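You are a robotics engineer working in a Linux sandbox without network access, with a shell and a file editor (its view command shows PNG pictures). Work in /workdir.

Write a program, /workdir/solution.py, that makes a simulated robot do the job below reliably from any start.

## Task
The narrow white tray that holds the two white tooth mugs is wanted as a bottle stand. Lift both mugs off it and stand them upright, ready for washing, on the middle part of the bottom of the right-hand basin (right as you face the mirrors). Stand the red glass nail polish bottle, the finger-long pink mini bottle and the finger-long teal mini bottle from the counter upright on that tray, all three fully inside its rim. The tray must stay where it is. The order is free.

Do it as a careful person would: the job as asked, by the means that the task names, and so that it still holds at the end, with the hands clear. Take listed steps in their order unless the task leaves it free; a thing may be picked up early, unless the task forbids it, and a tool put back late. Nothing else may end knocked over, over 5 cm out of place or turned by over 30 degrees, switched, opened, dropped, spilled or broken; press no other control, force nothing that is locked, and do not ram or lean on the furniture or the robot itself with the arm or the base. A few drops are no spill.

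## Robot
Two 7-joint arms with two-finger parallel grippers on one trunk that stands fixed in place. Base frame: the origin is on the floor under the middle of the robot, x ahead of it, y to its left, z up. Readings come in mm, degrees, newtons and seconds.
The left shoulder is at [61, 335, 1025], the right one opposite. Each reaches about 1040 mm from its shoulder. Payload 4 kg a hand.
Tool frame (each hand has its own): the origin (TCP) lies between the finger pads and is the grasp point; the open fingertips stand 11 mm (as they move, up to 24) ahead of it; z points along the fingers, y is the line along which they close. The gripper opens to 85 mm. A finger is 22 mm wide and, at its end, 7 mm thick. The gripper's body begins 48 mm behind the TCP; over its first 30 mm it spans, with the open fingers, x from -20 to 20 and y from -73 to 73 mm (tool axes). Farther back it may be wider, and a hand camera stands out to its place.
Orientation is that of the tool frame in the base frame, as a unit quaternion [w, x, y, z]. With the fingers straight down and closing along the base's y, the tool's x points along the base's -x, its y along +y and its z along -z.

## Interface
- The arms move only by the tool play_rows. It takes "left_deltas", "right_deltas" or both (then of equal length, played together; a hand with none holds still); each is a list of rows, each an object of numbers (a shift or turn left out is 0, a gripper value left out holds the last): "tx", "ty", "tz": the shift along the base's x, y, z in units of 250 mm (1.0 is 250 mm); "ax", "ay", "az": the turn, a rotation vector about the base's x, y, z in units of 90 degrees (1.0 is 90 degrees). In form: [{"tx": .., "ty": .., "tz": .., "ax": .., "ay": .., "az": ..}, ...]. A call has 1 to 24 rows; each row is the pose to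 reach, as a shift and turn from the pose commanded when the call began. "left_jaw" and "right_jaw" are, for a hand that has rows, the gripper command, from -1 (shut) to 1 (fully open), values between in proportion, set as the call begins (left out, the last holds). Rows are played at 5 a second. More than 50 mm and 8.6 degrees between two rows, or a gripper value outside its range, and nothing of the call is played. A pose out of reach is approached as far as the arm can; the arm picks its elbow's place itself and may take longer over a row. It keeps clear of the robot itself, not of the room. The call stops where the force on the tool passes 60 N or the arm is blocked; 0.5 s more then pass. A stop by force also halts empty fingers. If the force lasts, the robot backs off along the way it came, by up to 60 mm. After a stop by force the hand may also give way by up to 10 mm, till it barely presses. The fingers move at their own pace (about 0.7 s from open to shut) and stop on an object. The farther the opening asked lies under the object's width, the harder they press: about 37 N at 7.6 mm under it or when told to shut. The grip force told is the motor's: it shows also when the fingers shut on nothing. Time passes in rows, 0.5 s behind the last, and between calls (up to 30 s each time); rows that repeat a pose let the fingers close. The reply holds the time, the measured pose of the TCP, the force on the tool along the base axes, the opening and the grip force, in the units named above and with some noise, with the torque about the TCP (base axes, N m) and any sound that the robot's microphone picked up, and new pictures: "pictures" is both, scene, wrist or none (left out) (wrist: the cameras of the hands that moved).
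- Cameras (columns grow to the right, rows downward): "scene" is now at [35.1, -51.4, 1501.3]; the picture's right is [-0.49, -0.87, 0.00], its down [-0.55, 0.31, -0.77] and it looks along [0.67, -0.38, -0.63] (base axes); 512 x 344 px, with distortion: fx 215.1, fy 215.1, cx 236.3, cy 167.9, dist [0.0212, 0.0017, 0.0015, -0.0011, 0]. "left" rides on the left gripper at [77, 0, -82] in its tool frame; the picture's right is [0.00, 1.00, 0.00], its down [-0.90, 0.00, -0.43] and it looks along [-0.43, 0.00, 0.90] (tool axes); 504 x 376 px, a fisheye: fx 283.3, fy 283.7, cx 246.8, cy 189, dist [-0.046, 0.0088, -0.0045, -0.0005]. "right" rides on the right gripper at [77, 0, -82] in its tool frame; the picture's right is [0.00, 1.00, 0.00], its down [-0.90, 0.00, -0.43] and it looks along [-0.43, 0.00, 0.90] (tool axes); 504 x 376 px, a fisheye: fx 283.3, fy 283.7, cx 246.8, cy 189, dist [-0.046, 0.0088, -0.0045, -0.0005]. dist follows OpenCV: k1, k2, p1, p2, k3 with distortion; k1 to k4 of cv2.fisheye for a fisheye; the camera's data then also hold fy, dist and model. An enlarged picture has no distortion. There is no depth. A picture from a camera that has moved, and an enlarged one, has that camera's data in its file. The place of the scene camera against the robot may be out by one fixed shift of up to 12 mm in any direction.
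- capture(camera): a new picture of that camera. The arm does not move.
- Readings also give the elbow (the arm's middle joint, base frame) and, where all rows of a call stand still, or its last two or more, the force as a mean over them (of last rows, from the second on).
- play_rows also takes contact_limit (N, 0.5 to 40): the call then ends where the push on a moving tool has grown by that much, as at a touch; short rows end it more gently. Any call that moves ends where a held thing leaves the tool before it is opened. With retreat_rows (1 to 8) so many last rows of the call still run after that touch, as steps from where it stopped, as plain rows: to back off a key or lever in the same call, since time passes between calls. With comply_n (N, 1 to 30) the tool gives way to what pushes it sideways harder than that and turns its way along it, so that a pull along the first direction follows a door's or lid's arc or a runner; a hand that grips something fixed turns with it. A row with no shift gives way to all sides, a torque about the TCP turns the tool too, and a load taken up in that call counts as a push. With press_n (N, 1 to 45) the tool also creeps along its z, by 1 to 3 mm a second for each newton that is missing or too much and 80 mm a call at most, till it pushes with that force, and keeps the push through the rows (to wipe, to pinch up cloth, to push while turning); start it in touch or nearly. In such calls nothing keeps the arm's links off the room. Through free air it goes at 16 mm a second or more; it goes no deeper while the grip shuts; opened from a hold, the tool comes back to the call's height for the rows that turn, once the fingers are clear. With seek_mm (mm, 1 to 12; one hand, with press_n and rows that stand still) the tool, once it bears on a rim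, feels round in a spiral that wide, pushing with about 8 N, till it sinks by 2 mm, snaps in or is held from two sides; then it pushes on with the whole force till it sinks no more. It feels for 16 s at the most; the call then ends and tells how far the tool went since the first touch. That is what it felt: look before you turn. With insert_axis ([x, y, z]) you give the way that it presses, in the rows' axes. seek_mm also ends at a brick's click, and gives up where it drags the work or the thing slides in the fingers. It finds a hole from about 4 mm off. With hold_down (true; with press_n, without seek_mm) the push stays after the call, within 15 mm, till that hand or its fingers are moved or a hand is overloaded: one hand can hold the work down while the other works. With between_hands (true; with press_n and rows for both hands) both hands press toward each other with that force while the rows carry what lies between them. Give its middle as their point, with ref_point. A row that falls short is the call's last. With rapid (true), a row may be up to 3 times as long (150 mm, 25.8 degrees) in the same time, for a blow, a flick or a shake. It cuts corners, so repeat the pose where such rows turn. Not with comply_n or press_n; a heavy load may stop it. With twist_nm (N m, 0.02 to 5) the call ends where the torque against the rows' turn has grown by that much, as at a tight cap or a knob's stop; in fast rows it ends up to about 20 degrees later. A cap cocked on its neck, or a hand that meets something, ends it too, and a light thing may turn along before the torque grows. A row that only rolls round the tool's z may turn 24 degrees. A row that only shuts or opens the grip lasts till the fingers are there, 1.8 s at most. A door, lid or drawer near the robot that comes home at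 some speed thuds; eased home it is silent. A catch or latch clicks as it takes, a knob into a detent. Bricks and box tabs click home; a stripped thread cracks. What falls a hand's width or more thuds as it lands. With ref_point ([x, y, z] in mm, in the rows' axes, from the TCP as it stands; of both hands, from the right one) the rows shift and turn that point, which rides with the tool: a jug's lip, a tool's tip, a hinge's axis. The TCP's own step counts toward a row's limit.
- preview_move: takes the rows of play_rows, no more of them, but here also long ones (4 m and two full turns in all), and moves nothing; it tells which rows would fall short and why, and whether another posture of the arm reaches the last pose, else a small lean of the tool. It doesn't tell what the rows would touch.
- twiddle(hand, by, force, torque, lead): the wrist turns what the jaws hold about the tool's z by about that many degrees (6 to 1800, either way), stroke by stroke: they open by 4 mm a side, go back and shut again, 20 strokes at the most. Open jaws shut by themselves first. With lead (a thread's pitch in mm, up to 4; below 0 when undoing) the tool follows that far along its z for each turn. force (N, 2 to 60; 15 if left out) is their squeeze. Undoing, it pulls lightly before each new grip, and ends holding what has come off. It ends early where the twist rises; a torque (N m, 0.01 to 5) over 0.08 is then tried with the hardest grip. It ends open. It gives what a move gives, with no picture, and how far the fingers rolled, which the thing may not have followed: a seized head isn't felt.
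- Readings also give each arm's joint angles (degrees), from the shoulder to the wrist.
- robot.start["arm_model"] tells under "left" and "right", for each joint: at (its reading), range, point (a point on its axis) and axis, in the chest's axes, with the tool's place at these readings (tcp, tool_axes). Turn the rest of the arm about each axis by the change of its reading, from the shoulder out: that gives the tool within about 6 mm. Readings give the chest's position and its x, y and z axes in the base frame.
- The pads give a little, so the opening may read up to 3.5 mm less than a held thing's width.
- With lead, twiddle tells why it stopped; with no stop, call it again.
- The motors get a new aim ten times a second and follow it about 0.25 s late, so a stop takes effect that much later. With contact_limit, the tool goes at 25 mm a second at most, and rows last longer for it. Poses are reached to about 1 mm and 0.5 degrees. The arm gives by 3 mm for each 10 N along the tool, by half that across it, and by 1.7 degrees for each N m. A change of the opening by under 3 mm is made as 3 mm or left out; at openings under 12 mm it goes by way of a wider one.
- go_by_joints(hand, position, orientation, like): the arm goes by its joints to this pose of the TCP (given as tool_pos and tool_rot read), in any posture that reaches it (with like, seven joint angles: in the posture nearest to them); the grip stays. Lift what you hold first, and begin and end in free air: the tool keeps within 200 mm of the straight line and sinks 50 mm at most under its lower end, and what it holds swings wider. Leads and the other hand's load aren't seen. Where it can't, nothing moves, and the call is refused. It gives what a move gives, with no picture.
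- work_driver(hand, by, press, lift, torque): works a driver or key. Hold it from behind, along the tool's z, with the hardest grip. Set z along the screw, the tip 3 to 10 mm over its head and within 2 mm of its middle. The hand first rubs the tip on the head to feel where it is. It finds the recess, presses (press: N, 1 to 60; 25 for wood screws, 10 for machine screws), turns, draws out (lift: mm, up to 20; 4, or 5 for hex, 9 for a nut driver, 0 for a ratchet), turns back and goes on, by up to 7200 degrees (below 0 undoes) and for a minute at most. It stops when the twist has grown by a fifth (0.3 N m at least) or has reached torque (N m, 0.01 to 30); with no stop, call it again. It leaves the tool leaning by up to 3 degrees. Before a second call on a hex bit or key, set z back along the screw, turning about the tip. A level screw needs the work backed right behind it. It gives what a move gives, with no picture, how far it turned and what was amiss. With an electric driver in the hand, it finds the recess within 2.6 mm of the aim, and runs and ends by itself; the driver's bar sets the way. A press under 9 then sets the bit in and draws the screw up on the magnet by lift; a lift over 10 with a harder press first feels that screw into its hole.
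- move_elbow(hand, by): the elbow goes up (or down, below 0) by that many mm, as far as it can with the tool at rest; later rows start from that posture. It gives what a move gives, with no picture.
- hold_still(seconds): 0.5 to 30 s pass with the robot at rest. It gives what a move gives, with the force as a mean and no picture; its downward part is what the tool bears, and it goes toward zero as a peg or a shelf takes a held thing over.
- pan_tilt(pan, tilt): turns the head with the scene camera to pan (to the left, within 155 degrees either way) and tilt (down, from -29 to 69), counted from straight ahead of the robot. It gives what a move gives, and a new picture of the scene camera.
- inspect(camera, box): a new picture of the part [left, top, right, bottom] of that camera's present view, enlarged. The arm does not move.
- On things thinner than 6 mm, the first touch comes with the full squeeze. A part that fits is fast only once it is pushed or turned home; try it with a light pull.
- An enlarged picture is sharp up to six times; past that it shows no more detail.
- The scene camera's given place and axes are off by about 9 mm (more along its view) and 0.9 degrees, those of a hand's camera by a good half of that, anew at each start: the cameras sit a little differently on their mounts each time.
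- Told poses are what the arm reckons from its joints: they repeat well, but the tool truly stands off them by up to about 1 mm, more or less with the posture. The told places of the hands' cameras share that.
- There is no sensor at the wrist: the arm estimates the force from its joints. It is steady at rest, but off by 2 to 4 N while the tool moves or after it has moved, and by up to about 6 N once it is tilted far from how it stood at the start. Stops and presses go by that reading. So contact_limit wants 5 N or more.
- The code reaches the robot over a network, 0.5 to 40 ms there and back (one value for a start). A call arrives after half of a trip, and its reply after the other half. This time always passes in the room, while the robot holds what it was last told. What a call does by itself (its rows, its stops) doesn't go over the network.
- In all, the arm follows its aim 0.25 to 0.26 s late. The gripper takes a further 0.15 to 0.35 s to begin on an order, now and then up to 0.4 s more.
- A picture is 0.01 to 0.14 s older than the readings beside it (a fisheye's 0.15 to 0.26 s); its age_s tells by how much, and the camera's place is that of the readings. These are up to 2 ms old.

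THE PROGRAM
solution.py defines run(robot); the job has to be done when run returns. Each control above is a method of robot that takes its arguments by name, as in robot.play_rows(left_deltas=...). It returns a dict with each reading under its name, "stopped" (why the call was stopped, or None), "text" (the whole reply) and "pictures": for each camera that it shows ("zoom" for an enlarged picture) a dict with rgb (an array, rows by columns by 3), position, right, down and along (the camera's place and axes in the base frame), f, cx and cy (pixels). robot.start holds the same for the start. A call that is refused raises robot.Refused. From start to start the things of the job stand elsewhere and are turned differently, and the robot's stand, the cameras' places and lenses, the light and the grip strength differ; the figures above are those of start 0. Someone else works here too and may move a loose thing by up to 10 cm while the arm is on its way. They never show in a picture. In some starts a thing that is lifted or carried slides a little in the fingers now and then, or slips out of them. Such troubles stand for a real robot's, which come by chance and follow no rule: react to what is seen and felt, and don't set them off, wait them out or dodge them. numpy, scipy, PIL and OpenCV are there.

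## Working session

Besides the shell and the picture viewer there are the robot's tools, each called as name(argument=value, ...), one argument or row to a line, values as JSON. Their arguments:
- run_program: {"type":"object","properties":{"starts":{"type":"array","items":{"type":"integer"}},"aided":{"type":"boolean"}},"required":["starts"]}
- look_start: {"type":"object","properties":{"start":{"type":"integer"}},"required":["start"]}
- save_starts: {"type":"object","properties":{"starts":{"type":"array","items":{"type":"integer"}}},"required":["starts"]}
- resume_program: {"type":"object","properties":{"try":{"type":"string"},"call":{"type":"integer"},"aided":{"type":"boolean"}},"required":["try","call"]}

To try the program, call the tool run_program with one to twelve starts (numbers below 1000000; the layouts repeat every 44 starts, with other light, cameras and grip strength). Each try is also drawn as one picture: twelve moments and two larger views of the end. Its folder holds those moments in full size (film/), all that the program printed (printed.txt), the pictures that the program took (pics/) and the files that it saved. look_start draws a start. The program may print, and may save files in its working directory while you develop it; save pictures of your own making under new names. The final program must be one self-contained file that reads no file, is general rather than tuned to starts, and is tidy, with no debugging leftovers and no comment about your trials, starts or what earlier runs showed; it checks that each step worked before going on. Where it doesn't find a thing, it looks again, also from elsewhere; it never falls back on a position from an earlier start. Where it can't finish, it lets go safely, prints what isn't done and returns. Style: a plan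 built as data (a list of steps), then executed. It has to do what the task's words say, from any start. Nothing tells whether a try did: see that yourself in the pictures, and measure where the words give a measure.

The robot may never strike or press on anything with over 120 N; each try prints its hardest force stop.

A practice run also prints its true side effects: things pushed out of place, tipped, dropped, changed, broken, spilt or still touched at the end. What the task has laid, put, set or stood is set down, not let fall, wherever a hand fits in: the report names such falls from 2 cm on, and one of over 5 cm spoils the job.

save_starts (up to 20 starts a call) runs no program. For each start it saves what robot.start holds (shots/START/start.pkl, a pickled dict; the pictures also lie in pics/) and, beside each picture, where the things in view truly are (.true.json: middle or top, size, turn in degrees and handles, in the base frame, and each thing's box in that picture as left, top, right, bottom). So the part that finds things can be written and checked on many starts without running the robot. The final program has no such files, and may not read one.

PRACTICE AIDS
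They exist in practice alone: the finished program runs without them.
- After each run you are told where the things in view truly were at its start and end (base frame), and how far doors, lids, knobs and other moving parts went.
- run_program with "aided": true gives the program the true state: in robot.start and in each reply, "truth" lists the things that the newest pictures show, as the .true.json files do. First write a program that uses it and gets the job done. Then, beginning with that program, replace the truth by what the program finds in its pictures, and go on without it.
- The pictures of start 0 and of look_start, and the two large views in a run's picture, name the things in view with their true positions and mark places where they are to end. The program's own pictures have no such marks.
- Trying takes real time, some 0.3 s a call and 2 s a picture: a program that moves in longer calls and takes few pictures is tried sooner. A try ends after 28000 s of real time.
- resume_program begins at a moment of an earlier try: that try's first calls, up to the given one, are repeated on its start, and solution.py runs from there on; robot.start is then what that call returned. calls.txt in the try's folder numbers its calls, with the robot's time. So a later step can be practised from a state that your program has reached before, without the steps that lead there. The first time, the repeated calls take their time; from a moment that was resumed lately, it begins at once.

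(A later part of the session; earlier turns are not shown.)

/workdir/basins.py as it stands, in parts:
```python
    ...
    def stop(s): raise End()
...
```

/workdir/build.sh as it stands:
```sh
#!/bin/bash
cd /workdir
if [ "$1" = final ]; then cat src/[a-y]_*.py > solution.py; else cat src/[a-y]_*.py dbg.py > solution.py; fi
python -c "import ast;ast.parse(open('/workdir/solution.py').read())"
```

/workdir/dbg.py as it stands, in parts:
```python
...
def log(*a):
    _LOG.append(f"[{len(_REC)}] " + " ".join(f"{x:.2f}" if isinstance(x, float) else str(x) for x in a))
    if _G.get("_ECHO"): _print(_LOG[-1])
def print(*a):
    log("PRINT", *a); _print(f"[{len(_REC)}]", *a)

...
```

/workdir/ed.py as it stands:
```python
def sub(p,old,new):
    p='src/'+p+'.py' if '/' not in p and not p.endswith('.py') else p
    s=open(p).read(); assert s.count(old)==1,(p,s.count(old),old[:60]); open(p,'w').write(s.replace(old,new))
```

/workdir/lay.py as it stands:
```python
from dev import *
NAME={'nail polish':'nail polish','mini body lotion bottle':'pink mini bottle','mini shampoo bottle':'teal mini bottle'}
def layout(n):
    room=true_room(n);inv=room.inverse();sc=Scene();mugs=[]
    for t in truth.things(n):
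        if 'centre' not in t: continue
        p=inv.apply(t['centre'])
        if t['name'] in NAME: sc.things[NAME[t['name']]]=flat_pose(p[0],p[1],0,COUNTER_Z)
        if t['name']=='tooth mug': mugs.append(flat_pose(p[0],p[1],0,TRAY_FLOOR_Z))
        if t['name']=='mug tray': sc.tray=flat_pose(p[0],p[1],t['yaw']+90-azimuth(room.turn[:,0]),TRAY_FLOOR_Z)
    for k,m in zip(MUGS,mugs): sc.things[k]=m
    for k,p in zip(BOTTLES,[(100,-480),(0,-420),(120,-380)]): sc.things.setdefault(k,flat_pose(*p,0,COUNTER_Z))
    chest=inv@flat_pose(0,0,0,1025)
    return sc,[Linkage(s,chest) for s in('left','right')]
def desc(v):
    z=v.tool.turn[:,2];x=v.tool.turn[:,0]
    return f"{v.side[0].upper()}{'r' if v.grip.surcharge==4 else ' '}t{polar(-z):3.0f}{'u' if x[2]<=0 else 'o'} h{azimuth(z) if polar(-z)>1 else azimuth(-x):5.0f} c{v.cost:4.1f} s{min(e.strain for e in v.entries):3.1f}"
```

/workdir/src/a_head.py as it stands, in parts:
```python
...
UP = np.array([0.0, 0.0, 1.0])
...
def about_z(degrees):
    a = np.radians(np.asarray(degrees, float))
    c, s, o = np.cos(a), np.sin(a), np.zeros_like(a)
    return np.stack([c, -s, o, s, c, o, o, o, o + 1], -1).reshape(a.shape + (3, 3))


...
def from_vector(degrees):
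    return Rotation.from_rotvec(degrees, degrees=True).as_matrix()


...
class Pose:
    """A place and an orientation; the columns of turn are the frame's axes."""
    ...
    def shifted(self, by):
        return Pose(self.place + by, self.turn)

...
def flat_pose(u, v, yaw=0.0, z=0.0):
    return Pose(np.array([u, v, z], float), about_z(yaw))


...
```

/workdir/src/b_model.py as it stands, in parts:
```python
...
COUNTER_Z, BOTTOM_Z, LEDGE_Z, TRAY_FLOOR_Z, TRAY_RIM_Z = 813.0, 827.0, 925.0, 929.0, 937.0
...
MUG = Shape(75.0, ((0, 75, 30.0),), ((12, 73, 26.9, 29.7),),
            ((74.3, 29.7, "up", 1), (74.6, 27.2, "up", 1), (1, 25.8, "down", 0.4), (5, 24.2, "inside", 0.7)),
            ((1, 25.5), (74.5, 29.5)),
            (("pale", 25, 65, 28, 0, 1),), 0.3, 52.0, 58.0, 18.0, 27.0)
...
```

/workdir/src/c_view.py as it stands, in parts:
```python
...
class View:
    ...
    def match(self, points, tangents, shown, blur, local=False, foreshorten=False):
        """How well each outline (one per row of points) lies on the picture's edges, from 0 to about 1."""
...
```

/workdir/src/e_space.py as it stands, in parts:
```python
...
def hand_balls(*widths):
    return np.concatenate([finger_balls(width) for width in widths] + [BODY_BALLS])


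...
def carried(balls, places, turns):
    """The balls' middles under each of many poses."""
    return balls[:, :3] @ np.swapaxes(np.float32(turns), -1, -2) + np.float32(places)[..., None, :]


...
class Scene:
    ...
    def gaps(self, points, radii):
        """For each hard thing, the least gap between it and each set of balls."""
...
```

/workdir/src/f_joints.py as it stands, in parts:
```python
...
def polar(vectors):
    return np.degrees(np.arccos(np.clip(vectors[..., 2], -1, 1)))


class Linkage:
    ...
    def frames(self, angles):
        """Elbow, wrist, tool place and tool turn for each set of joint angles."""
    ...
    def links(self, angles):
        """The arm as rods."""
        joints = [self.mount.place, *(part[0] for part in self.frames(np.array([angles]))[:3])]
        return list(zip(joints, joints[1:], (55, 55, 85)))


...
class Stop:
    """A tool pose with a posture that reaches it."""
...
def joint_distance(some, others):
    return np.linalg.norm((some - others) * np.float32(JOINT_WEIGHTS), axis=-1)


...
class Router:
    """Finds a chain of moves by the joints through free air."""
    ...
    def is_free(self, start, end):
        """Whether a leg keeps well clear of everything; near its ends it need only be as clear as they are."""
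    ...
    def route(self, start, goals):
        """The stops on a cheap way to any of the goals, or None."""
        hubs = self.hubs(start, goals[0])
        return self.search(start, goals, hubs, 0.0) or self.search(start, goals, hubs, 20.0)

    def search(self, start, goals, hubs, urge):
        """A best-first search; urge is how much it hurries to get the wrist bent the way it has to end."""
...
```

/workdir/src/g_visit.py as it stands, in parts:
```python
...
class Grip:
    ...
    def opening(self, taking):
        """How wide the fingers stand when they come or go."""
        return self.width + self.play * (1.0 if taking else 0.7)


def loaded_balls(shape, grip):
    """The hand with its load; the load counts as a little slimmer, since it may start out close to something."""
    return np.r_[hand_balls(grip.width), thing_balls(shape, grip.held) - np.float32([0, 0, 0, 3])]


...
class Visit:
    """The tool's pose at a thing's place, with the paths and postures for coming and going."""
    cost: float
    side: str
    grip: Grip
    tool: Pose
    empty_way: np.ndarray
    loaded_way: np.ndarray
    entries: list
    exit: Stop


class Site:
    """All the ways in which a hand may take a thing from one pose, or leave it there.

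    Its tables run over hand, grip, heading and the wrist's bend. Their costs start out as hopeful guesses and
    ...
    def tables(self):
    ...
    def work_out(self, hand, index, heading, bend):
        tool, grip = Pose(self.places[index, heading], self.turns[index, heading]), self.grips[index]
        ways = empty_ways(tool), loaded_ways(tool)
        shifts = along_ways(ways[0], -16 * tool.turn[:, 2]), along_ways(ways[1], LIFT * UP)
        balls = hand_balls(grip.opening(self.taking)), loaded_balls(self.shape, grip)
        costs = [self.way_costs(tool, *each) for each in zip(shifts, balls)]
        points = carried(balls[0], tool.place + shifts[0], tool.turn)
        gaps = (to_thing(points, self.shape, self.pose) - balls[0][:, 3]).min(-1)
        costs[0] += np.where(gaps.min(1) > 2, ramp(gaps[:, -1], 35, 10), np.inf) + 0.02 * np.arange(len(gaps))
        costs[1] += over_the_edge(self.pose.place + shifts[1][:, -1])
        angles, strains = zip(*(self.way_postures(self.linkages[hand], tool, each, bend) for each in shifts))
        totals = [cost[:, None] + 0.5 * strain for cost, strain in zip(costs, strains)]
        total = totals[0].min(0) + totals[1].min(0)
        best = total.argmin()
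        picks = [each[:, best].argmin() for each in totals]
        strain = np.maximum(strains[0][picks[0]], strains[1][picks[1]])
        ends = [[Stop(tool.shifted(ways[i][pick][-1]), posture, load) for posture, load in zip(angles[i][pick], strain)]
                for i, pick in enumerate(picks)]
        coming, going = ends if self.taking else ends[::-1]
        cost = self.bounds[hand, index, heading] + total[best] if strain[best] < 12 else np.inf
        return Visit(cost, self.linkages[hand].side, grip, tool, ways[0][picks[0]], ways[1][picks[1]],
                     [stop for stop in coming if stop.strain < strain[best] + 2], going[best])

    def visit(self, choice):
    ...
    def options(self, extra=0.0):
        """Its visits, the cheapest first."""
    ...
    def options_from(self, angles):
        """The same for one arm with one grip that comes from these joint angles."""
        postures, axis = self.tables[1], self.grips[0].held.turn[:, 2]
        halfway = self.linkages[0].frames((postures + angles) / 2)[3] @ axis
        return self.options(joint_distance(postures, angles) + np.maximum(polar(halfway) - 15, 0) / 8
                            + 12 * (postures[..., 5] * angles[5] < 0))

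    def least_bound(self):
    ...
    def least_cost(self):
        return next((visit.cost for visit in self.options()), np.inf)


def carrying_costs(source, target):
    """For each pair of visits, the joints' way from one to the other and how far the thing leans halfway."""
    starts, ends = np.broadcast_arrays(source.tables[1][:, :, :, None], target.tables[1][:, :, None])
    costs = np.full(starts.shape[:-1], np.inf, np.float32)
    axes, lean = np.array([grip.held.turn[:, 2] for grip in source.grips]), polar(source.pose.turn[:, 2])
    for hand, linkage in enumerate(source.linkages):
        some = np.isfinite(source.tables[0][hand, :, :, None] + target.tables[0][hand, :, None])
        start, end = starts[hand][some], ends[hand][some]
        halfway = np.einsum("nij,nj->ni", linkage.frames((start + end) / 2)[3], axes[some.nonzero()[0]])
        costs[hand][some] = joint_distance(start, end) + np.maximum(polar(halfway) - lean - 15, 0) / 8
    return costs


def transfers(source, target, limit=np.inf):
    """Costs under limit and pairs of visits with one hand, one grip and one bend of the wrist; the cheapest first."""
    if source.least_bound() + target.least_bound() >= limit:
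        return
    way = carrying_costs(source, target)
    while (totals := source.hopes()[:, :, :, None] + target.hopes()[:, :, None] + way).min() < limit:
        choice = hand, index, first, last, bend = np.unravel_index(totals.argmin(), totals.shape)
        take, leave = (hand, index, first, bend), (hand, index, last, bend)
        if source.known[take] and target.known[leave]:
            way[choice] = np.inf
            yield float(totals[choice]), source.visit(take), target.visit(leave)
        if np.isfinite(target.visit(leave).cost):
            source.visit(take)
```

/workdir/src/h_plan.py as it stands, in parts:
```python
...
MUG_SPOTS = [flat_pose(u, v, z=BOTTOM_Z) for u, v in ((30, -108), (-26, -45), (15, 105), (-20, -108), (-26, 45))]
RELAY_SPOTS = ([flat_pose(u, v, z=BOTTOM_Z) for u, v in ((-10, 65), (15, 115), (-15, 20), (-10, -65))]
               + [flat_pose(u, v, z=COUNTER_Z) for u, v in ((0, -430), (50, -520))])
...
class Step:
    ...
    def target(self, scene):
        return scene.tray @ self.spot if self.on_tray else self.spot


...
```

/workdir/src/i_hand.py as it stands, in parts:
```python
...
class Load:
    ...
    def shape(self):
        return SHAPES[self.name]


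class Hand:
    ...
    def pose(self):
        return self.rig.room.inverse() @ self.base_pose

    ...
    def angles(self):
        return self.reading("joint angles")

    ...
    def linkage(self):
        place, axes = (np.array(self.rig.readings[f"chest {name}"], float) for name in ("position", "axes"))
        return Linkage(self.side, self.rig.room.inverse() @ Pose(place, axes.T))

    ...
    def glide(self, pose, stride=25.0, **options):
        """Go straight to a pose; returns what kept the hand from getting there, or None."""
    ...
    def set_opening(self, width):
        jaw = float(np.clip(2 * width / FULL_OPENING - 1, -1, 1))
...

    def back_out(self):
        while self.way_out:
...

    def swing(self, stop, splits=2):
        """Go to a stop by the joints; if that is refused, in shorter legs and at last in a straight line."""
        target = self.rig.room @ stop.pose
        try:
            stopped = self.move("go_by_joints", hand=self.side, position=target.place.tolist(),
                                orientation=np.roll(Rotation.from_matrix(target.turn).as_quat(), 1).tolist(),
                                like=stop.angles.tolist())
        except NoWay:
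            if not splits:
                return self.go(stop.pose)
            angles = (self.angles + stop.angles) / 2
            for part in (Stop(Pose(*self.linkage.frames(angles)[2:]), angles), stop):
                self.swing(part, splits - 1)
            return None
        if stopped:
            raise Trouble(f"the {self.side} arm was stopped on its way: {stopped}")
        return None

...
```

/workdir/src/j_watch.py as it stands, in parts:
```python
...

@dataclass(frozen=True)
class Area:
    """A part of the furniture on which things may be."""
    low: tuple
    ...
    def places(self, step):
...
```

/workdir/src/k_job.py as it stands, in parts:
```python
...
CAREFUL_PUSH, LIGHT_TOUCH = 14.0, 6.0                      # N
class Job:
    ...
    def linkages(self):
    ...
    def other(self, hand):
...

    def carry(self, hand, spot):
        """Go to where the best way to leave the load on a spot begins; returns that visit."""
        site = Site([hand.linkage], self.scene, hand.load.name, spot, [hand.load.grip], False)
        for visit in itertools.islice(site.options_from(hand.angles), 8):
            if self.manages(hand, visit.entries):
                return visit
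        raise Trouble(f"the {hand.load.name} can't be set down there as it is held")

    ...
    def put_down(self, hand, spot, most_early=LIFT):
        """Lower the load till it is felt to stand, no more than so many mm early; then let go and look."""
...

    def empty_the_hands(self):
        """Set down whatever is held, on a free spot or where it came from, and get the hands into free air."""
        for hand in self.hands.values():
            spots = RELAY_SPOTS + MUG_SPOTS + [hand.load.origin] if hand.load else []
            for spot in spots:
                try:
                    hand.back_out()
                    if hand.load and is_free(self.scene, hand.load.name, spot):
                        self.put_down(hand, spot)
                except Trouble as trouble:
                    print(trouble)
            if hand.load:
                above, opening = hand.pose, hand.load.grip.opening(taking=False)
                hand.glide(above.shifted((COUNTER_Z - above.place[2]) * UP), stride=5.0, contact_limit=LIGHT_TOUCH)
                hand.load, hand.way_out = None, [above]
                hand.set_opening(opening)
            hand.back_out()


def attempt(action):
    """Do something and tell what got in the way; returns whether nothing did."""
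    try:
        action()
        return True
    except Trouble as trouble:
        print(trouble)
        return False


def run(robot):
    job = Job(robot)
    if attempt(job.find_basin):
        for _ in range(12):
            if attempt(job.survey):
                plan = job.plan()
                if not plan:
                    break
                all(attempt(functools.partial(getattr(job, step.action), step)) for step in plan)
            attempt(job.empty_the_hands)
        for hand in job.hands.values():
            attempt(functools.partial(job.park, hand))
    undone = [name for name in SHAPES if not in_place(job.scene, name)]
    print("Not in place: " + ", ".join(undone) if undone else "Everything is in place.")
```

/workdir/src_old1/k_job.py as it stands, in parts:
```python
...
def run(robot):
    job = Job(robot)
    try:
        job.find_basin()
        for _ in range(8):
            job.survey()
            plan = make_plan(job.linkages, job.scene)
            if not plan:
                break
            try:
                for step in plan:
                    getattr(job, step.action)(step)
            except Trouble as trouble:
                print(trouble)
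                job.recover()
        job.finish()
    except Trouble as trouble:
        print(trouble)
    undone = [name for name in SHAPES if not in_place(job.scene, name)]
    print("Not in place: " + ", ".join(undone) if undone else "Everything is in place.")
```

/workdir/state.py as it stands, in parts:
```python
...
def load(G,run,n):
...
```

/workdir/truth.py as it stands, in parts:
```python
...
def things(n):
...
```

```bash
cd /workdir && export OMP_NUM_THREADS=1 OPENBLAS_NUM_THREADS=1; cat > t70.py <<'EOF'
from lay import *
import state,pickle
J=state.load(globals(),'030_start70',105);sc=J.scene;hand=J.hands['left'];print(hand.angles, hand.load.name,hand.pose.place)
print({k:p.place.round() for k,p in sc.things.items()},sc.tray.place)
g=hand.load.grip
print(g.held.place,g.held.turn[:,2],g.width)
for spot in MUG_SPOTS[1:3]:
    site=Site([hand.linkage],sc,hand.load.name,spot,[g],False)
    print(np.isfinite(site.bounds).sum(),site.bounds.min())
    for v in itertools.islice(site.options_from(hand.angles),4):
        R=Router(hand.linkage,sc,loaded_balls(MUG,g),J.other(hand).linkage.links(J.other(hand).angles),g.held)
        print(desc(v),v.entries[0].angles.round(),v.entries[0].pose.place.round(),R.route(Stop(hand.pose,hand.angles),v.entries) is not None)
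    print(sc.gaps(carried(hand_balls(g.width,g.opening(False)),site.places[0],site.turns[0]),hand_balls(g.width,g.opening(False))[:,3]).min(0).round())
EOF
python t70.py
```

```text
[ -10.1   29.4  -12.5   90.   -39.8   25.5 -117.7] second mug [ 117.   297.6 1027.7]
{'first mug': array([  29., -107.,  827.]), 'nail polish': array([  55., -343.,  813.]), 'pink mini bottle': array([ 145., -506.,  813.]), 'teal mini bottle': array([ -54., -401.,  813.])} [234.6 190.6 929. ]
[30.2  0.  28.3] [-0.8  0.  -0.6] 57.0
0 inf
[-35. -68. -35. -29. -16.  -8.  -3.   0.   0.  -1.  -7. -27. -26. -26. -32. -33. -33. -32. -30. -32. -33. -33. -32. -26. -26. -27.  -7. -10. -15. -10. -16. -16. -16.
 -29. -34. -35.]
0 inf
[-40. -40. -37. -35. -35. -34. -29. -34. -37. -37. -37. -34. -29. -24. -27. -25. -26. -26. -25. -26. -26. -25. -27. -23. -20.  -0. -13. -22. -22. -22. -32. -34. -45.
 -57. -37. -40.]
```

```bash
cd /workdir && grep -c REFUSED runs/02[3-9]*/log.txt runs/030*/log.txt | grep -v ':0'; ls -d runs/02[3-9]* runs/030* | wc -l; grep -h "posture off" runs/02[5-9]*/log.txt runs/030*/log.txt | head -20; cat > t59.py <<'EOF'
from lay import *
import state,pickle,glob
for run in sorted(glob.glob('runs/02[3-9]*')+glob.glob('runs/030*')):
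    if 'REFUSED' not in open(run+'/log.txt').read(): continue
    start,rec=pickle.load(open(run+'/rec.pkl','rb'));cur=dict(start)
    for i,(n,k,r) in enumerate(rec):
        if isinstance(r,str) and not isinstance(rec[i-1][2],str):
            h=k.get('hand');print(run[5:],i+1,h,'w',cur[h+'_gripper_width'],np.round(cur[h+'_joint angles']),np.round(k['like']),np.round(cur[h+'_tool_pos']),np.round(k['position']),r[:40])
        elif not isinstance(r,str): cur.update(r)
EOF
python t59.py
```

```text
runs/024_start10/log.txt:2
runs/025_start32/log.txt:1
runs/025_start43/log.txt:3
runs/027_start32/log.txt:1
runs/027_start39/log.txt:3
runs/027_start55/log.txt:1
runs/027_start57/log.txt:2
runs/029_start48/log.txt:1
runs/029_start51/log.txt:1
runs/030_start52/log.txt:3
runs/030_start56/log.txt:1
runs/030_start59/log.txt:8
44
[191] posture off [-52.  23. -26. 102.  82.  -0. -71.] [-26.  21.  11. 102.  90. -14. -86.]
[191] posture off [-52.  23. -26. 102.  82.  -0. -71.] [-26.  21.  11. 102.  90. -14. -86.]
024_start10 115 right w 55.9 [-70.  39. -61. 115. -67.  -5.  94.] [-51.  37. -71. 107. -96. -48. -79.] [ 621. -473.  973.] [ 643. -438.  989.] it found no way there; nothing moved
025_start32 71 left w 54.4 [-39.  31. -60.  85.  71.  94.  71.] [-68.  43. -45.  96. -16.  57. -75.] [ 525.  568. 1118.] [511. 452. 932.] it found no way there; nothing moved
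025_start43 150 right w 14.8 [-32.  12.   3. 114. 130. -35.  82.] [-65.  27. -67. 101.  63.  47. 116.] [ 534. -490. 1008.] [ 587. -566. 1050.] it found no way there; nothing moved
025_start43 154 right w 14.8 [-47.  20. -30. 106.  96.   5.  99.] [-65.  27. -67. 101.  63.  47. 116.] [ 655. -565. 1076.] [ 587. -566. 1050.] it found no way there; nothing moved
027_start32 69 left w 55.1 [-37.  30. -56.  85.  69.  93.  70.] [-68.  40. -47.  96. -21.  59. -76.] [ 526.  565. 1117.] [523. 424. 974.] it found no way there; nothing moved
027_start39 181 right w 23.0 [-10.  25.  26.  86. 143. -48.  51.] [ -99.   41. -114.  116.   53.   56.  149.] [ 640. -543. 1046.] [ 464. -467. 1050.] it found no way there; nothing moved
027_start39 185 right w 23.0 [-53.  34. -42. 100. 108.   3.  90.] [ -99.   41. -114.  116.   53.   56.  149.] [ 712. -537. 1034.] [ 464. -467. 1050.] it found no way there; nothing moved
027_start55 104 right w 85.0 [-100.   26.  -83.   76.   26.   99.   63.] [ -27.   43.  -19.   32. -125.  -34.   71.] [ 305. -620. 1150.] [ 841. -737. 1372.] it found no way there; nothing moved
027_start57 148 right w 15.2 [-128.   21.  -28.  119.  132.  -31.   98.] [-158.   22.  -91.  115.   63.   47.  110.] [ 100. -794.  950.] [  19. -818. 1050.] it found no way there; nothing moved
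029_start48 167 right w 29.1 [ -2.  14.   0. 116.  63.  -8. 122.] [ 21.  45. -13.  61. 155. -26.  43.] [ 648. -314. 1050.] [ 749.  140. 1056.] it found no way there; nothing moved
029_start51 73 right w 8.1 [ 18.  31.   1.  75. 147. -51.  64.] [ -42.   42. -108.  114.   74.   68.  115.] [ 644.  -16. 1049.] [ 514. -166. 1050.] it found no way there; nothing moved
030_start52 144 right w 15.2 [-32.  38.   8.  71. 147. -40.  47.] [-82.  47. -93. 104.  65.  48. 150.] [ 695. -697. 1008.] [ 586. -530. 1030.] it found no way there; nothing moved
030_start52 148 right w 15.2 [-56.  44. -42.  87. 111.   4.  94.] [-82.  47. -93. 104.  65.  48. 150.] [ 756. -658. 1040.] [ 586. -530. 1030.] it found no way there; nothing moved
030_start56 180 right w 29.1 [-34.  19.   4. 106. 130. -38.  84.] [-56.  48. -89.  98.  77.  57. 130.] [ 562. -533.  997.] [ 667. -392. 1030.] it found no way there; nothing moved
030_start59 107 right w 29.7 [ 20.  25.  65. 112. 112. -35.  67.] [-46.  33. -53.  87.  67.  68.  92.] [ 567. -565.  997.] [ 596. -613. 1050.] it found no way there; nothing moved
030_start59 187 right w 23.5 [  4.  24.  44.  90. 155. -41.  14.] [-109.   21.  -96.  113.    9.   40. -155.] [ 596. -613. 1050.] [ 466. -464. 1050.] it found no way there; nothing moved
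030_start59 190 right w 23.5 [-22.  23.  12.  97. 116. -22. -26.] [-52.  23. -26. 102.  82.  -0. -71.] [ 674. -604. 1065.] [ 650. -656. 1084.] it found no way there; nothing moved
030_start59 192 right w 23.5 [-26.  21.  11. 102.  90. -14. -86.] [-109.   21.  -96.  113.    9.   40. -155.] [ 650. -656. 1084.] [ 466. -464. 1050.] it found no way there; nothing moved
030_start59 198 right w 23.5 [  19.   36.   82.  109.   89.  -47. -175.] [ 21.  31.  34.  75. 130. -82.  99.] [ 587. -654. 1049.] [ 593. -159. 1061.] it found no way there; nothing moved
```

```bash
cd /workdir && export OMP_NUM_THREADS=1 OPENBLAS_NUM_THREADS=1; cat > t59.py <<'EOF'
from lay import *
import state,pickle
for run,n,slot in (('030_start59',185,None),('030_start59',105,None),('030_start52',143,None),('030_start56',179,None)):
    L=open('runs/'+run+'/log.txt').read().splitlines()
    import re
    lv=[l for l in L if 'LEAVE' in l and int(re.match(r'\[(\d+)',l)[1])>n][0];print(lv[:130])
    p=np.array(re.search(r'\[([^\]]*)\] (left|right)',lv)[1].split(),float)
    if n==185: p=np.array([197.6,105.2,929])
    J=state.load(globals(),run,n);sc=J.scene;hand=next(h for h in J.hands.values() if h.load);print(hand.angles, hand.load.name)
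    site=Site([hand.linkage],sc,hand.load.name,flat_pose(p[0],p[1],0,p[2]),[hand.load.grip],False)
    postures, axis = site.tables[1], site.grips[0].held.turn[:, 2]
    halfway = polar(site.linkages[0].frames((postures + hand.angles) / 2)[3] @ axis)
    for v in itertools.islice(site.options_from(hand.angles),7):
        c=[k for k,x in site.visits.items() if x is v][0]
        print(desc(v),v.entries[0].angles.round(),'table',postures[c].round(),'jd %.1f lean %.0f'%(joint_distance(postures[c],hand.angles),halfway[c]))
EOF
python t59.py
```

```text
[207] LEAVE teal mini bottle [-10.  65. 827.] right sur9 t32u h80 c5.2 at[-12.5  50.7 924.7] empty[-6, -34, 55, -12, -68, 110] loa
[-28.2  24.1   6.4  85.4 152.4 -46.4  48.3] teal mini bottle
R t 32u h   20 c 8.9 s0.5 [ 10.  32. -33.  66.  29.  56. 157.] table [  1.  55. -59.  47.  57.  64. 158.] jd 1.9 lean 46
R t 32u h   10 c 9.2 s0.2 [ 30.  30.   0.  65.  13.  55. 155.] table [ 10.  51. -37.  46.  42.  61. 151.] jd 1.8 lean 46
R t 32u h    0 c 9.7 s0.0 [ 37.  41.  26.  38.  -6.  73. 159.] table [ 14.  52. -36.  42.  48.  66. 139.] jd 1.8 lean 48
R t 32u h  -10 c10.1 s0.4 [ 37.  46.  23.  26.   1.  82. 146.] table [ 19.  55. -34.  35.  52.  73. 130.] jd 1.9 lean 50
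R t 32u h   20 c 8.6 s0.2 [ 45.  32.  33.  66. 160. -54.   7.] table [   7.   50.  -37.   47. -145.  -58.  -15.] jd 2.8 lean 161
R t 32u h   30 c 8.7 s0.2 [ 41.  32.  33.  66. 151. -56.  23.] table [   5.   51.  -37.   46. -153.  -58.    0.] jd 2.8 lean 160
R t 32u h   10 c 9.2 s0.2 [ 47.  33.  32.  65. 168. -55. -10.] table [  10.   51.  -37.   46. -138.  -61.  -29.] jd 2.7 lean 163
[119] LEAVE pink mini bottle [227.9 140.8 929. ] right sur0 t38u h22 c2.5 at[227.8 140.8 983.6] empty[-37, -15, 51, -74, -29, 102]
[ 19.8  25.4  65.3 112.  112.2 -35.3  66.9] pink mini bottle
R t 38u h   20 c 2.5 s0.2 [ 10.  40. -28.  54.  27.  53. 165.] table [  5.  61. -57.  45.  63.  55. 154.] jd 2.3 lean 29
R t 38u h   30 c 1.8 s0.3 [ 41.  38.  30.  68. 146. -44.  25.] table [   8.   57.  -35.   44. -150.  -47.   -2.] jd 2.9 lean 136
R t 38u h   10 c 4.0 s0.1 [ 33.  40.  14.  51.   0.  53. 165.] table [ 14.  57. -35.  43.  49.  52. 146.] jd 2.1 lean 30
R t 38u h   20 c 2.4 s0.1 [ 34.  40.  28.  54. 156. -52.  10.] table [  11.   57.  -35.   45. -140.  -48.  -19.] jd 2.8 lean 138
R t 38u h    0 c 4.8 s0.1 [ 40.  44.  26.  45.  -2.  59. 154.] table [ 18.  59. -34.  38.  55.  59. 134.] jd 2.1 lean 32
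R t 38u h  -10 c 5.8 s0.7 [ 41.  50.  24.  33.   6.  69. 140.] table [ 23.  63. -32.  28.  58.  68. 127.] jd 2.2 lean 36
R t 38u h   10 c 4.0 s0.1 [ 38.  41.  27.  51. 168. -53.  -8.] table [  14.   57.  -35.   43. -131.  -52.  -34.] jd 2.8 lean 142
[159] LEAVE nail polish [216.7 165.7 929. ] right sur0 t38u h26 c5.1 at[216.8 165.7 993.8] empty[-36, -18, 51, -72, -35, 102] load
[-32.5  38.1   7.7  71.4 146.7 -40.1  46.6] nail polish
R t 38u h   20 c 5.2 s0.1 [ 19.  38. -14.  53.  17.  53. 167.] table [  7.  60. -57.  46.  65.  56. 150.] jd 1.7 lean 38
R t 38u h   30 c 5.1 s1.0 [  36.   35.   32.   71.  -38.   45. -147.] table [  2.  66. -77.  45.  76.  62. 161.] jd 1.9 lean 39
R t 38u h   10 c 5.8 s0.1 [ 37.  44.  25.  41.  -9.  60. 167.] table [ 16.  56. -35.  43.  51.  54. 142.] jd 1.6 lean 39
R t 38u h   30 c 4.5 s0.3 [ 36.  35.  32.  71. 142. -45.  33.] table [  10.   56.  -35.   45. -148.  -48.   -6.] jd 2.7 lean 156
R t 38u h    0 c 8.1 s0.1 [ 42.  44.  25.  43.   0.  62. 151.] table [ 21.  59. -34.  37.  56.  61. 132.] jd 1.7 lean 41
R t 38u h   40 c 4.8 s0.3 [ 29.  37.  30.  67. 134. -53.  50.] table [   3.   61.  -56.   42. -135.  -54.    4.] jd 2.7 lean 159
R t 38u h   20 c 5.1 s0.1 [ 37.  39.  28.  53. 159. -53.   6.] table [  13.   55.  -35.   46. -137.  -49.  -23.] jd 2.7 lean 158
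[191] LEAVE teal mini bottle [167.6 129.8 929. ] right sur0 t38u h-33 c8.6 at[168.  129.5 983.6] empty[-50, 33, 26, -100, 66, 51] 
[-33.6  18.9   4.5 106.4 129.5 -38.4  84.2] teal mini bottle
R t 38u h  -30 c 8.9 s0.4 [ 51.  52.  24.  38.  17.  78. 110.] table [ 28.  62. -33.  31.  65.  81. 104.] jd 2.0 lean 35
R t 38u h  -20 c12.9 s0.7 [ 50.  41.  27.  55.  13.  64. 124.] table [ 22.  57. -35.  44.  65.  71. 107.] jd 1.8 lean 31
R t 38u h   10 c15.4 s0.1 [ 40.  30.  17.  71.   3.  43. 161.] table [  9.  49. -39.  63.  57.  47. 133.] jd 1.5 lean 26
R t 38u h  -30 c 8.9 s0.4 [  51.   52.   24.   38. -163.  -78.  -70.] table [  28.   62.  -33.   31. -115.  -81.  -76.] jd 2.8 lean 170
R t 38u h   10 c15.4 s0.1 [  30.   30.    0.   71. -162.  -44.  -29.] table [   9.   49.  -39.   63. -123.  -47.  -47.] jd 2.6 lean 142
R t 38u h  -20 c12.9 s0.7 [  45.   39.   14.   55. -156.  -66.  -61.] table [  22.   57.  -35.   44. -115.  -71.  -73.] jd 2.7 lean 161
```

```bash
cd /workdir && export OMP_NUM_THREADS=1 OPENBLAS_NUM_THREADS=1; cat > e3.py <<'EOF'
from ed import sub
sub('g_visit','''        postures, axis = self.tables[1], self.grips[0].held.turn[:, 2]
        halfway = self.linkages[0].frames((postures + angles) / 2)[3] @ axis
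        return self.options(joint_distance(postures, angles) + np.maximum(polar(halfway) - 15, 0) / 8
                            + 12 * (postures[..., 5] * angles[5] < 0))
''','''        postures, strain = self.linkages[0].postures(self.places[0], self.turns[0])
        halfway = self.linkages[0].frames((postures + angles) / 2)[3] @ self.grips[0].held.turn[:, 2]
        efforts = joint_distance(postures, angles) + np.maximum(polar(halfway) - 15, 0) / 8
        return self.options((efforts + strain / 2 + 12 * (postures[..., 5] * angles[5] < 0)).min(-1))
''')
sub('k_job','''    def empty_the_hands(self):
        """Set down whatever is held, on a free spot or where it came from, and get the hands into free air."""
        for hand in self.hands.values():
            spots = RELAY_SPOTS + MUG_SPOTS + [hand.load.origin] if hand.load else []
            for spot in spots:
                try:
                    hand.back_out()
                    if hand.load and is_free(self.scene, hand.load.name, spot):
                        self.put_down(hand, spot)
                except Trouble as trouble:
                    print(trouble)
            if hand.load:
                above, opening = hand.pose, hand.load.grip.opening(taking=False)
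                hand.glide(above.shifted((COUNTER_Z - above.place[2]) * UP), stride=5.0, contact_limit=LIGHT_TOUCH)
                hand.load, hand.way_out = None, [above]
                hand.set_opening(opening)
            hand.back_out()
''','''    def resting_places(self, hand):
        """While a hand has a load, the spots where that can be set down as it is held; the last ones lean a little."""
        spots = RELAY_SPOTS + MUG_SPOTS + [hand.load.origin]
        leans = [Pose(4 * UP, from_vector(12 * axis)) for axis in about_z([0, 90, 180, 270])[..., 0]]
        for spot in spots + [spot @ lean for spot in spots for lean in leans]:
            if hand.load and is_free(self.scene, hand.load.name, spot):
                if np.isfinite(self.site_for(hand, spot).least_cost()):
                    yield spot

    def empty_the_hands(self):
        """Set down whatever is held, at worst right where the hand is, and get the hands into free air."""
        for hand in self.hands.values():
            attempt(hand.back_out)
            for spot in itertools.islice(self.resting_places(hand), 12) if hand.load else ():
                attempt(self.put_down, hand, spot)
                attempt(hand.back_out)
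            if hand.load:
                attempt(hand.lower_and_let_go)
''')
sub('k_job','''    def carry(self, hand, spot):
        """Go to where the best way to leave the load on a spot begins; returns that visit."""
        site = Site([hand.linkage], self.scene, hand.load.name, spot, [hand.load.grip], False)
        for visit in itertools.islice(site.options_from(hand.angles), 8):
''','''    def site_for(self, hand, spot):
        return Site([hand.linkage], self.scene, hand.load.name, spot, [hand.load.grip], taking=False)

    def carry(self, hand, spot):
        """Go to where the best way to leave the load on a spot begins; returns that visit."""
        for visit in itertools.islice(self.site_for(hand, spot).options_from(hand.angles), 8):
''')
sub('k_job','''def attempt(action):
    """Do something and tell what got in the way; returns whether nothing did."""
    try:
        action()
''','''def attempt(action, *arguments):
    """Do something and tell what got in the way; returns whether nothing did."""
    try:
        action(*arguments)
''')
sub('k_job','''                all(attempt(functools.partial(getattr(job, step.action), step)) for step in plan)
            attempt(job.empty_the_hands)
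        for hand in job.hands.values():
            attempt(functools.partial(job.park, hand))
''','''                for step in plan:
                    if not attempt(getattr(job, step.action), step):
                        break
            job.empty_the_hands()
        for hand in job.hands.values():
            attempt(job.park, hand)
''')
sub('i_hand','''    def swing(self, stop, splits=2):
''','''    def lower_and_let_go(self):
        above, opening = self.pose, self.load.grip.opening(taking=False)
        self.glide(above.shifted((COUNTER_Z - above.place[2]) * UP), stride=5.0, contact_limit=LIGHT_TOUCH)
        self.load = None
        self.set_opening(opening)
        self.glide(above)

    def swing(self, stop, splits=2):
''')
EOF
python e3.py; python t59.py | cut -c1-90 | grep -v "^R.*xxxx" | awk 'NR%9<6'; cat > t70.py <<'EOF'
from lay import *
import state,pickle
J=state.load(globals(),'030_start70',105);sc=J.scene;hand=J.hands['left']
t=time.time()
for s in J.resting_places(hand): print(s.place.round(),s.turn[:,2].round(1),round(J.site_for(hand,s).least_cost(),1))
print(time.time()-t)
EOF
python t70.py
```

```text
[207] LEAVE teal mini bottle [-10.  65. 827.] right sur9 t32u h80 c5.2 at[-12.5  50.7 924.
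[-28.2  24.1   6.4  85.4 152.4 -46.4  48.3] teal mini bottle
R t 32u h   20 c 8.6 s0.2 [ 45.  32.  33.  66. 160. -54.   7.] table [   7.   50.  -37.   
R t 32u h   30 c 8.7 s0.2 [ 41.  32.  33.  66. 151. -56.  23.] table [   5.   51.  -37.   
R t 32u h   10 c 9.2 s0.2 [ 47.  33.  32.  65. 168. -55. -10.] table [  10.   51.  -37.   
R t 32u h    0 c 9.7 s0.0 [ 37.  41.  26.  38.  -6.  73. 159.] table [ 14.  52. -36.  42. 
[119] LEAVE pink mini bottle [227.9 140.8 929. ] right sur0 t38u h22 c2.5 at[227.8 140.8 9
[ 19.8  25.4  65.3 112.  112.2 -35.3  66.9] pink mini bottle
R t 38u h   30 c 1.8 s0.3 [ 41.  38.  30.  68. 146. -44.  25.] table [   8.   57.  -35.   
R t 38u h   20 c 2.4 s0.1 [ 34.  40.  28.  54. 156. -52.  10.] table [  11.   57.  -35.   
R t 38u h   10 c 4.0 s0.1 [ 38.  41.  27.  51. 168. -53.  -8.] table [  14.   57.  -35.   
R t 38u h   10 c 4.0 s0.1 [ 33.  40.  14.  51.   0.  53. 165.] table [ 14.  57. -35.  43. 
[159] LEAVE nail polish [216.7 165.7 929. ] right sur0 t38u h26 c5.1 at[216.8 165.7 993.8]
[-32.5  38.1   7.7  71.4 146.7 -40.1  46.6] nail polish
R t 38u h   30 c 4.5 s0.3 [ 36.  35.  32.  71. 142. -45.  33.] table [  10.   56.  -35.   
R t 38u h   40 c 4.8 s0.3 [ 29.  37.  30.  67. 134. -53.  50.] table [   3.   61.  -56.   
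R t 38u h   20 c 5.1 s0.1 [ 37.  39.  28.  53. 159. -53.   6.] table [  13.   55.  -35.   
R t 38u h   30 c 5.1 s1.0 [  36.   35.   32.   71.  -38.   45. -147.] table [  2.  66. -77
[191] LEAVE teal mini bottle [167.6 129.8 929. ] right sur0 t38u h-33 c8.6 at[168.  129.5 
[-33.6  18.9   4.5 106.4 129.5 -38.4  84.2] teal mini bottle
R t 38u h   10 c15.4 s0.1 [  30.   30.    0.   71. -162.  -44.  -29.] table [   9.   49.  
R t 38u h  -30 c 8.9 s0.4 [ 51.  52.  24.  38.  17.  78. 110.] table [ 28.  62. -33.  31. 
R t 38u h  -20 c12.9 s0.7 [ 50.  41.  27.  55.  13.  64. 124.] table [ 22.  57. -35.  44. 
[227. 234. 929.] [-0.  0.  1.] 9.9
[-10.  65. 831.] [ 0.  -0.2  1. ] 3.4
[-10.  65. 831.] [-0.2  0.   1. ] 11.0
[ 15. 115. 831.] [0.  0.2 1. ] 5.8
[-15.  20. 831.] [ 0.  -0.2  1. ] 13.1
[-15.  20. 831.] [-0.2  0.   1. ] 5.6
[-26. -45. 831.] [ 0.  -0.2  1. ] 10.7
[-26. -45. 831.] [ 0.2 -0.   1. ] 10.2
[-26. -45. 831.] [-0.2  0.   1. ] 8.6
[ 15. 105. 831.] [0.  0.2 1. ] 6.4
[-26.  45. 831.] [ 0.  -0.2  1. ] 6.4
[-26.  45. 831.] [ 0.2 -0.   1. ] 17.3
[-26.  45. 831.] [-0.2  0.   1. ] 2.9
[227. 234. 933.] [-0.1 -0.2  1. ] 10.2
[227. 234. 933.] [ 0.2 -0.1  1. ] 10.6
[227. 234. 933.] [0.1 0.2 1. ] 10.7
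[227. 234. 933.] [-0.2  0.1  1. ] 7.6
3.907689094543457
```

```bash
cd /workdir && export OMP_NUM_THREADS=1 OPENBLAS_NUM_THREADS=1; cat > e4.py <<'EOF'
from ed import sub
sub('g_visit','''        """The same for one arm with one grip that comes from these joint angles."""
        postures, strain = self.linkages[0].postures(self.places[0], self.turns[0])
        halfway = self.linkages[0].frames((postures + angles) / 2)[3] @ self.grips[0].held.turn[:, 2]
        efforts = joint_distance(postures, angles) + np.maximum(polar(halfway) - 15, 0) / 8
        return self.options((efforts + strain / 2 + 12 * (postures[..., 5] * angles[5] < 0)).min(-1))
''','''        """The best few for one arm with one grip that comes from these joint angles."""
        linkage = self.linkages[0]
        postures, strain = linkage.postures(self.places[0], self.turns[0])
        hopes = (carrying_cost(linkage, angles, postures, self.grips[0].held.turn[:, 2]) + strain / 2).min(-1)
        return sorted(itertools.islice(self.options(hopes), 10),
                      key=lambda visit: visit.cost + visit.effort_from(linkage, angles))
''')
sub('g_visit','''    entries: list
    exit: Stop
''','''    entries: list
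    exit: Stop

    def effort_from(self, linkage, angles, lean=0.0):
        ends = np.array([stop.angles for stop in self.entries])
        return carrying_cost(linkage, angles, ends, self.grip.held.turn[:, 2], lean).min()
''')
sub('g_visit','''@dataclass
class Visit:
''','''def carrying_cost(linkage, starts, ends, axes, lean=0.0):
    """The joints' way with a held thing, how much more than lean its axis leans halfway, and a change of the bend."""
    halfway = np.einsum("...ij,...j->...i", linkage.frames((starts + ends) / 2)[3], axes)
    return (joint_distance(starts, ends) + np.maximum(polar(halfway) - lean - 15, 0) / 8
            + 7 * (starts[..., 5] * ends[..., 5] < 0))


@dataclass
class Visit:
''')
sub('g_visit','''        return Visit(cost, self.linkages[hand].side, grip, tool, ways[0][picks[0]], ways[1][picks[1]],
                     [stop for stop in coming if stop.strain < strain[best] + 2], going[best])
''','''        entries = [stop for stop in coming if stop.strain < strain[best] + 2
                   and not (self.taking and np.abs(stop.angles - coming[best].angles).max() > 180)]
        return Visit(cost, self.linkages[hand].side, grip, tool, ways[0][picks[0]], ways[1][picks[1]], entries,
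                     going[best])
''')
sub('g_visit','''def carrying_costs(source, target):
    """For each pair of visits, the joints' way from one to the other and how far the thing leans halfway."""
    starts, ends = np.broadcast_arrays(source.tables[1][:, :, :, None], target.tables[1][:, :, None])
    costs = np.full(starts.shape[:-1], np.inf, np.float32)
    axes, lean = np.array([grip.held.turn[:, 2] for grip in source.grips]), polar(source.pose.turn[:, 2])
    for hand, linkage in enumerate(source.linkages):
        some = np.isfinite(source.tables[0][hand, :, :, None] + target.tables[0][hand, :, None])
        start, end = starts[hand][some], ends[hand][some]
        halfway = np.einsum("nij,nj->ni", linkage.frames((start + end) / 2)[3], axes[some.nonzero()[0]])
        costs[hand][some] = joint_distance(start, end) + np.maximum(polar(halfway) - lean - 15, 0) / 8
    return costs
''','''def carrying_guesses(source, target, lean):
    """For each pair of visits, about what it costs to carry the thing from one to the other."""
    starts, ends = np.broadcast_arrays(source.tables[1][:, :, :, None], target.tables[1][:, :, None])
    costs = np.full(starts.shape[:-1], np.inf, np.float32)
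    axes = np.array([grip.held.turn[:, 2] for grip in source.grips])
    for hand, linkage in enumerate(source.linkages):
        some = np.isfinite(source.tables[0][hand, :, :, None] + target.tables[0][hand, :, None])
        costs[hand][some] = carrying_cost(linkage, starts[hand][some], ends[hand][some], axes[some.nonzero()[0]], lean)
    return costs
''')
sub('g_visit','''    way = carrying_costs(source, target)
''','''    lean = polar(source.pose.turn[:, 2])
    way = carrying_guesses(source, target, lean)
''')
sub('g_visit','''        if source.known[take] and target.known[leave]:
            way[choice] = np.inf
            yield float(totals[choice]), source.visit(take), target.visit(leave)
        if np.isfinite(target.visit(leave).cost):
            source.visit(take)
''','''        if source.known[take] and target.known[leave]:
            effort = target.visit(leave).effort_from(source.linkages[hand], source.visit(take).exit.angles, lean)
            guess, way[choice] = way[choice], effort
            if effort < guess + 1:
                way[choice] = np.inf
                yield float(totals[choice]), source.visit(take), target.visit(leave)
        elif np.isfinite(target.visit(leave).cost):
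            source.visit(take)
''')
sub('k_job','''        for visit in itertools.islice(self.site_for(hand, spot).options_from(hand.angles), 8):
''','''        for visit in self.site_for(hand, spot).options_from(hand.angles):
''')
EOF
python e4.py; sed -i 's/for v in itertools.islice(site.options_from(hand.angles),7)/for v in site.options_from(hand.angles)[:3]/' t59.py; python t59.py | cut -c1-90; cat rstress.py | head -40
```

```text
[207] LEAVE teal mini bottle [-10.  65. 827.] right sur9 t32u h80 c5.2 at[-12.5  50.7 924.
[-28.2  24.1   6.4  85.4 152.4 -46.4  48.3] teal mini bottle
R t 32u h   30 c 8.7 s0.2 [ 41.  32.  33.  66. 151. -56.  23.] table [   5.   51.  -37.   
R t 32u h   20 c 8.6 s0.2 [ 45.  32.  33.  66. 160. -54.   7.] table [   7.   50.  -37.   
R t 32u h   10 c 9.2 s0.2 [ 47.  33.  32.  65. 168. -55. -10.] table [  10.   51.  -37.   
[119] LEAVE pink mini bottle [227.9 140.8 929. ] right sur0 t38u h22 c2.5 at[227.8 140.8 9
[ 19.8  25.4  65.3 112.  112.2 -35.3  66.9] pink mini bottle
R t 38u h   30 c 1.8 s0.3 [ 41.  38.  30.  68. 146. -44.  25.] table [   8.   57.  -35.   
R t 38u h   20 c 2.4 s0.1 [ 34.  40.  28.  54. 156. -52.  10.] table [  11.   57.  -35.   
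R t 38u h   10 c 4.0 s0.1 [ 38.  41.  27.  51. 168. -53.  -8.] table [  14.   57.  -35.   
[159] LEAVE nail polish [216.7 165.7 929. ] right sur0 t38u h26 c5.1 at[216.8 165.7 993.8]
[-32.5  38.1   7.7  71.4 146.7 -40.1  46.6] nail polish
R t 38u h   30 c 4.5 s0.3 [ 36.  35.  32.  71. 142. -45.  33.] table [  10.   56.  -35.   
R t 38u h   40 c 4.8 s0.3 [ 29.  37.  30.  67. 134. -53.  50.] table [   3.   61.  -56.   
R t 38u h   20 c 5.1 s0.1 [ 37.  39.  28.  53. 159. -53.   6.] table [  13.   55.  -35.   
[191] LEAVE teal mini bottle [167.6 129.8 929. ] right sur0 t38u h-33 c8.6 at[168.  129.5 
[-33.6  18.9   4.5 106.4 129.5 -38.4  84.2] teal mini bottle
R t 38u h  -30 c 8.9 s0.4 [ 51.  52.  24.  38.  17.  78. 110.] table [ 28.  62. -33.  31. 
R t 38u h  -20 c12.9 s0.7 [ 50.  41.  27.  55.  13.  64. 124.] table [ 22.  57. -35.  44. 
R t 38u h   10 c15.4 s0.1 [ 40.  30.  17.  71.   3.  43. 161.] table [  9.  49. -39.  63. 
"""python rstress.py SEED N: routes between park poses, sights and visits"""
from lay import *
rng=np.random.default_rng(int(sys.argv[1]));res=[]
for k in range(int(sys.argv[2])):
    n=int(rng.integers(44));sc,L=layout(n);i=int(rng.integers(2));lk,ot=L[i],L[1-i]
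    def parks(lk): return stops_at(lk,[Pose(lk.mount.place+about_z(h)@[380,0,125],tool_turn(h+s,0)) for h in lk.outward*np.array([50,65,80]) for s in (0,90,180,270)],ELBOW_SWINGS[::2])
    R=Router(lk,sc,hand_balls(85.),ot.links(min(parks(ot),key=lambda s:s.strain).angles))
    pool=[s for s in parks(lk) if s.strain<2][::6]+[s for sg in SIGHTS[:2] for s in R.in_the_open(sg.stops(lk)) if s.strain<2.5][::8]
    name=list(SHAPES)[rng.integers(5)];p=sc.things[name];S=Site([lk],sc,name,p,grips_for(SHAPES[name],p),True)
    V=list(itertools.islice(S.options(),60))[::6]
    if not V: continue
    for _ in range(3):
        v=V[rng.integers(len(V))];a=pool[rng.integers(len(pool))]
        if not R.in_the_open([a]): continue
        hubs=R.hubs(a,v.entries[0]);t=time.time();r0=R.search(a,v.entries,hubs,0);r=r0 or R.search(a,v.entries,hubs,20.)
        flip=a.angles[5]*v.entries[0].angles[5]<0;res.append((flip,r0 is not None,r is not None))
        if r0 is None: print(n,lk.side,name[:5],'flip' if flip else '',a.angles.round(),v.entries[0].angles.round(),r and [x.pose.place.round().tolist() for x in r],flush=True)
res=np.array(res);print('flip',res[res[:,0]].sum(0),'same',(~res[:,0]).sum(),res[~res[:,0]].sum(0))
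```

```bash
cd /workdir && awk 'length>120 {print FILENAME":"FNR": "$0}' src/*.py; python unused.py; ./build.sh
```

```text
unused __matmul__
unused __call__
look_at_tray ['_step']
```

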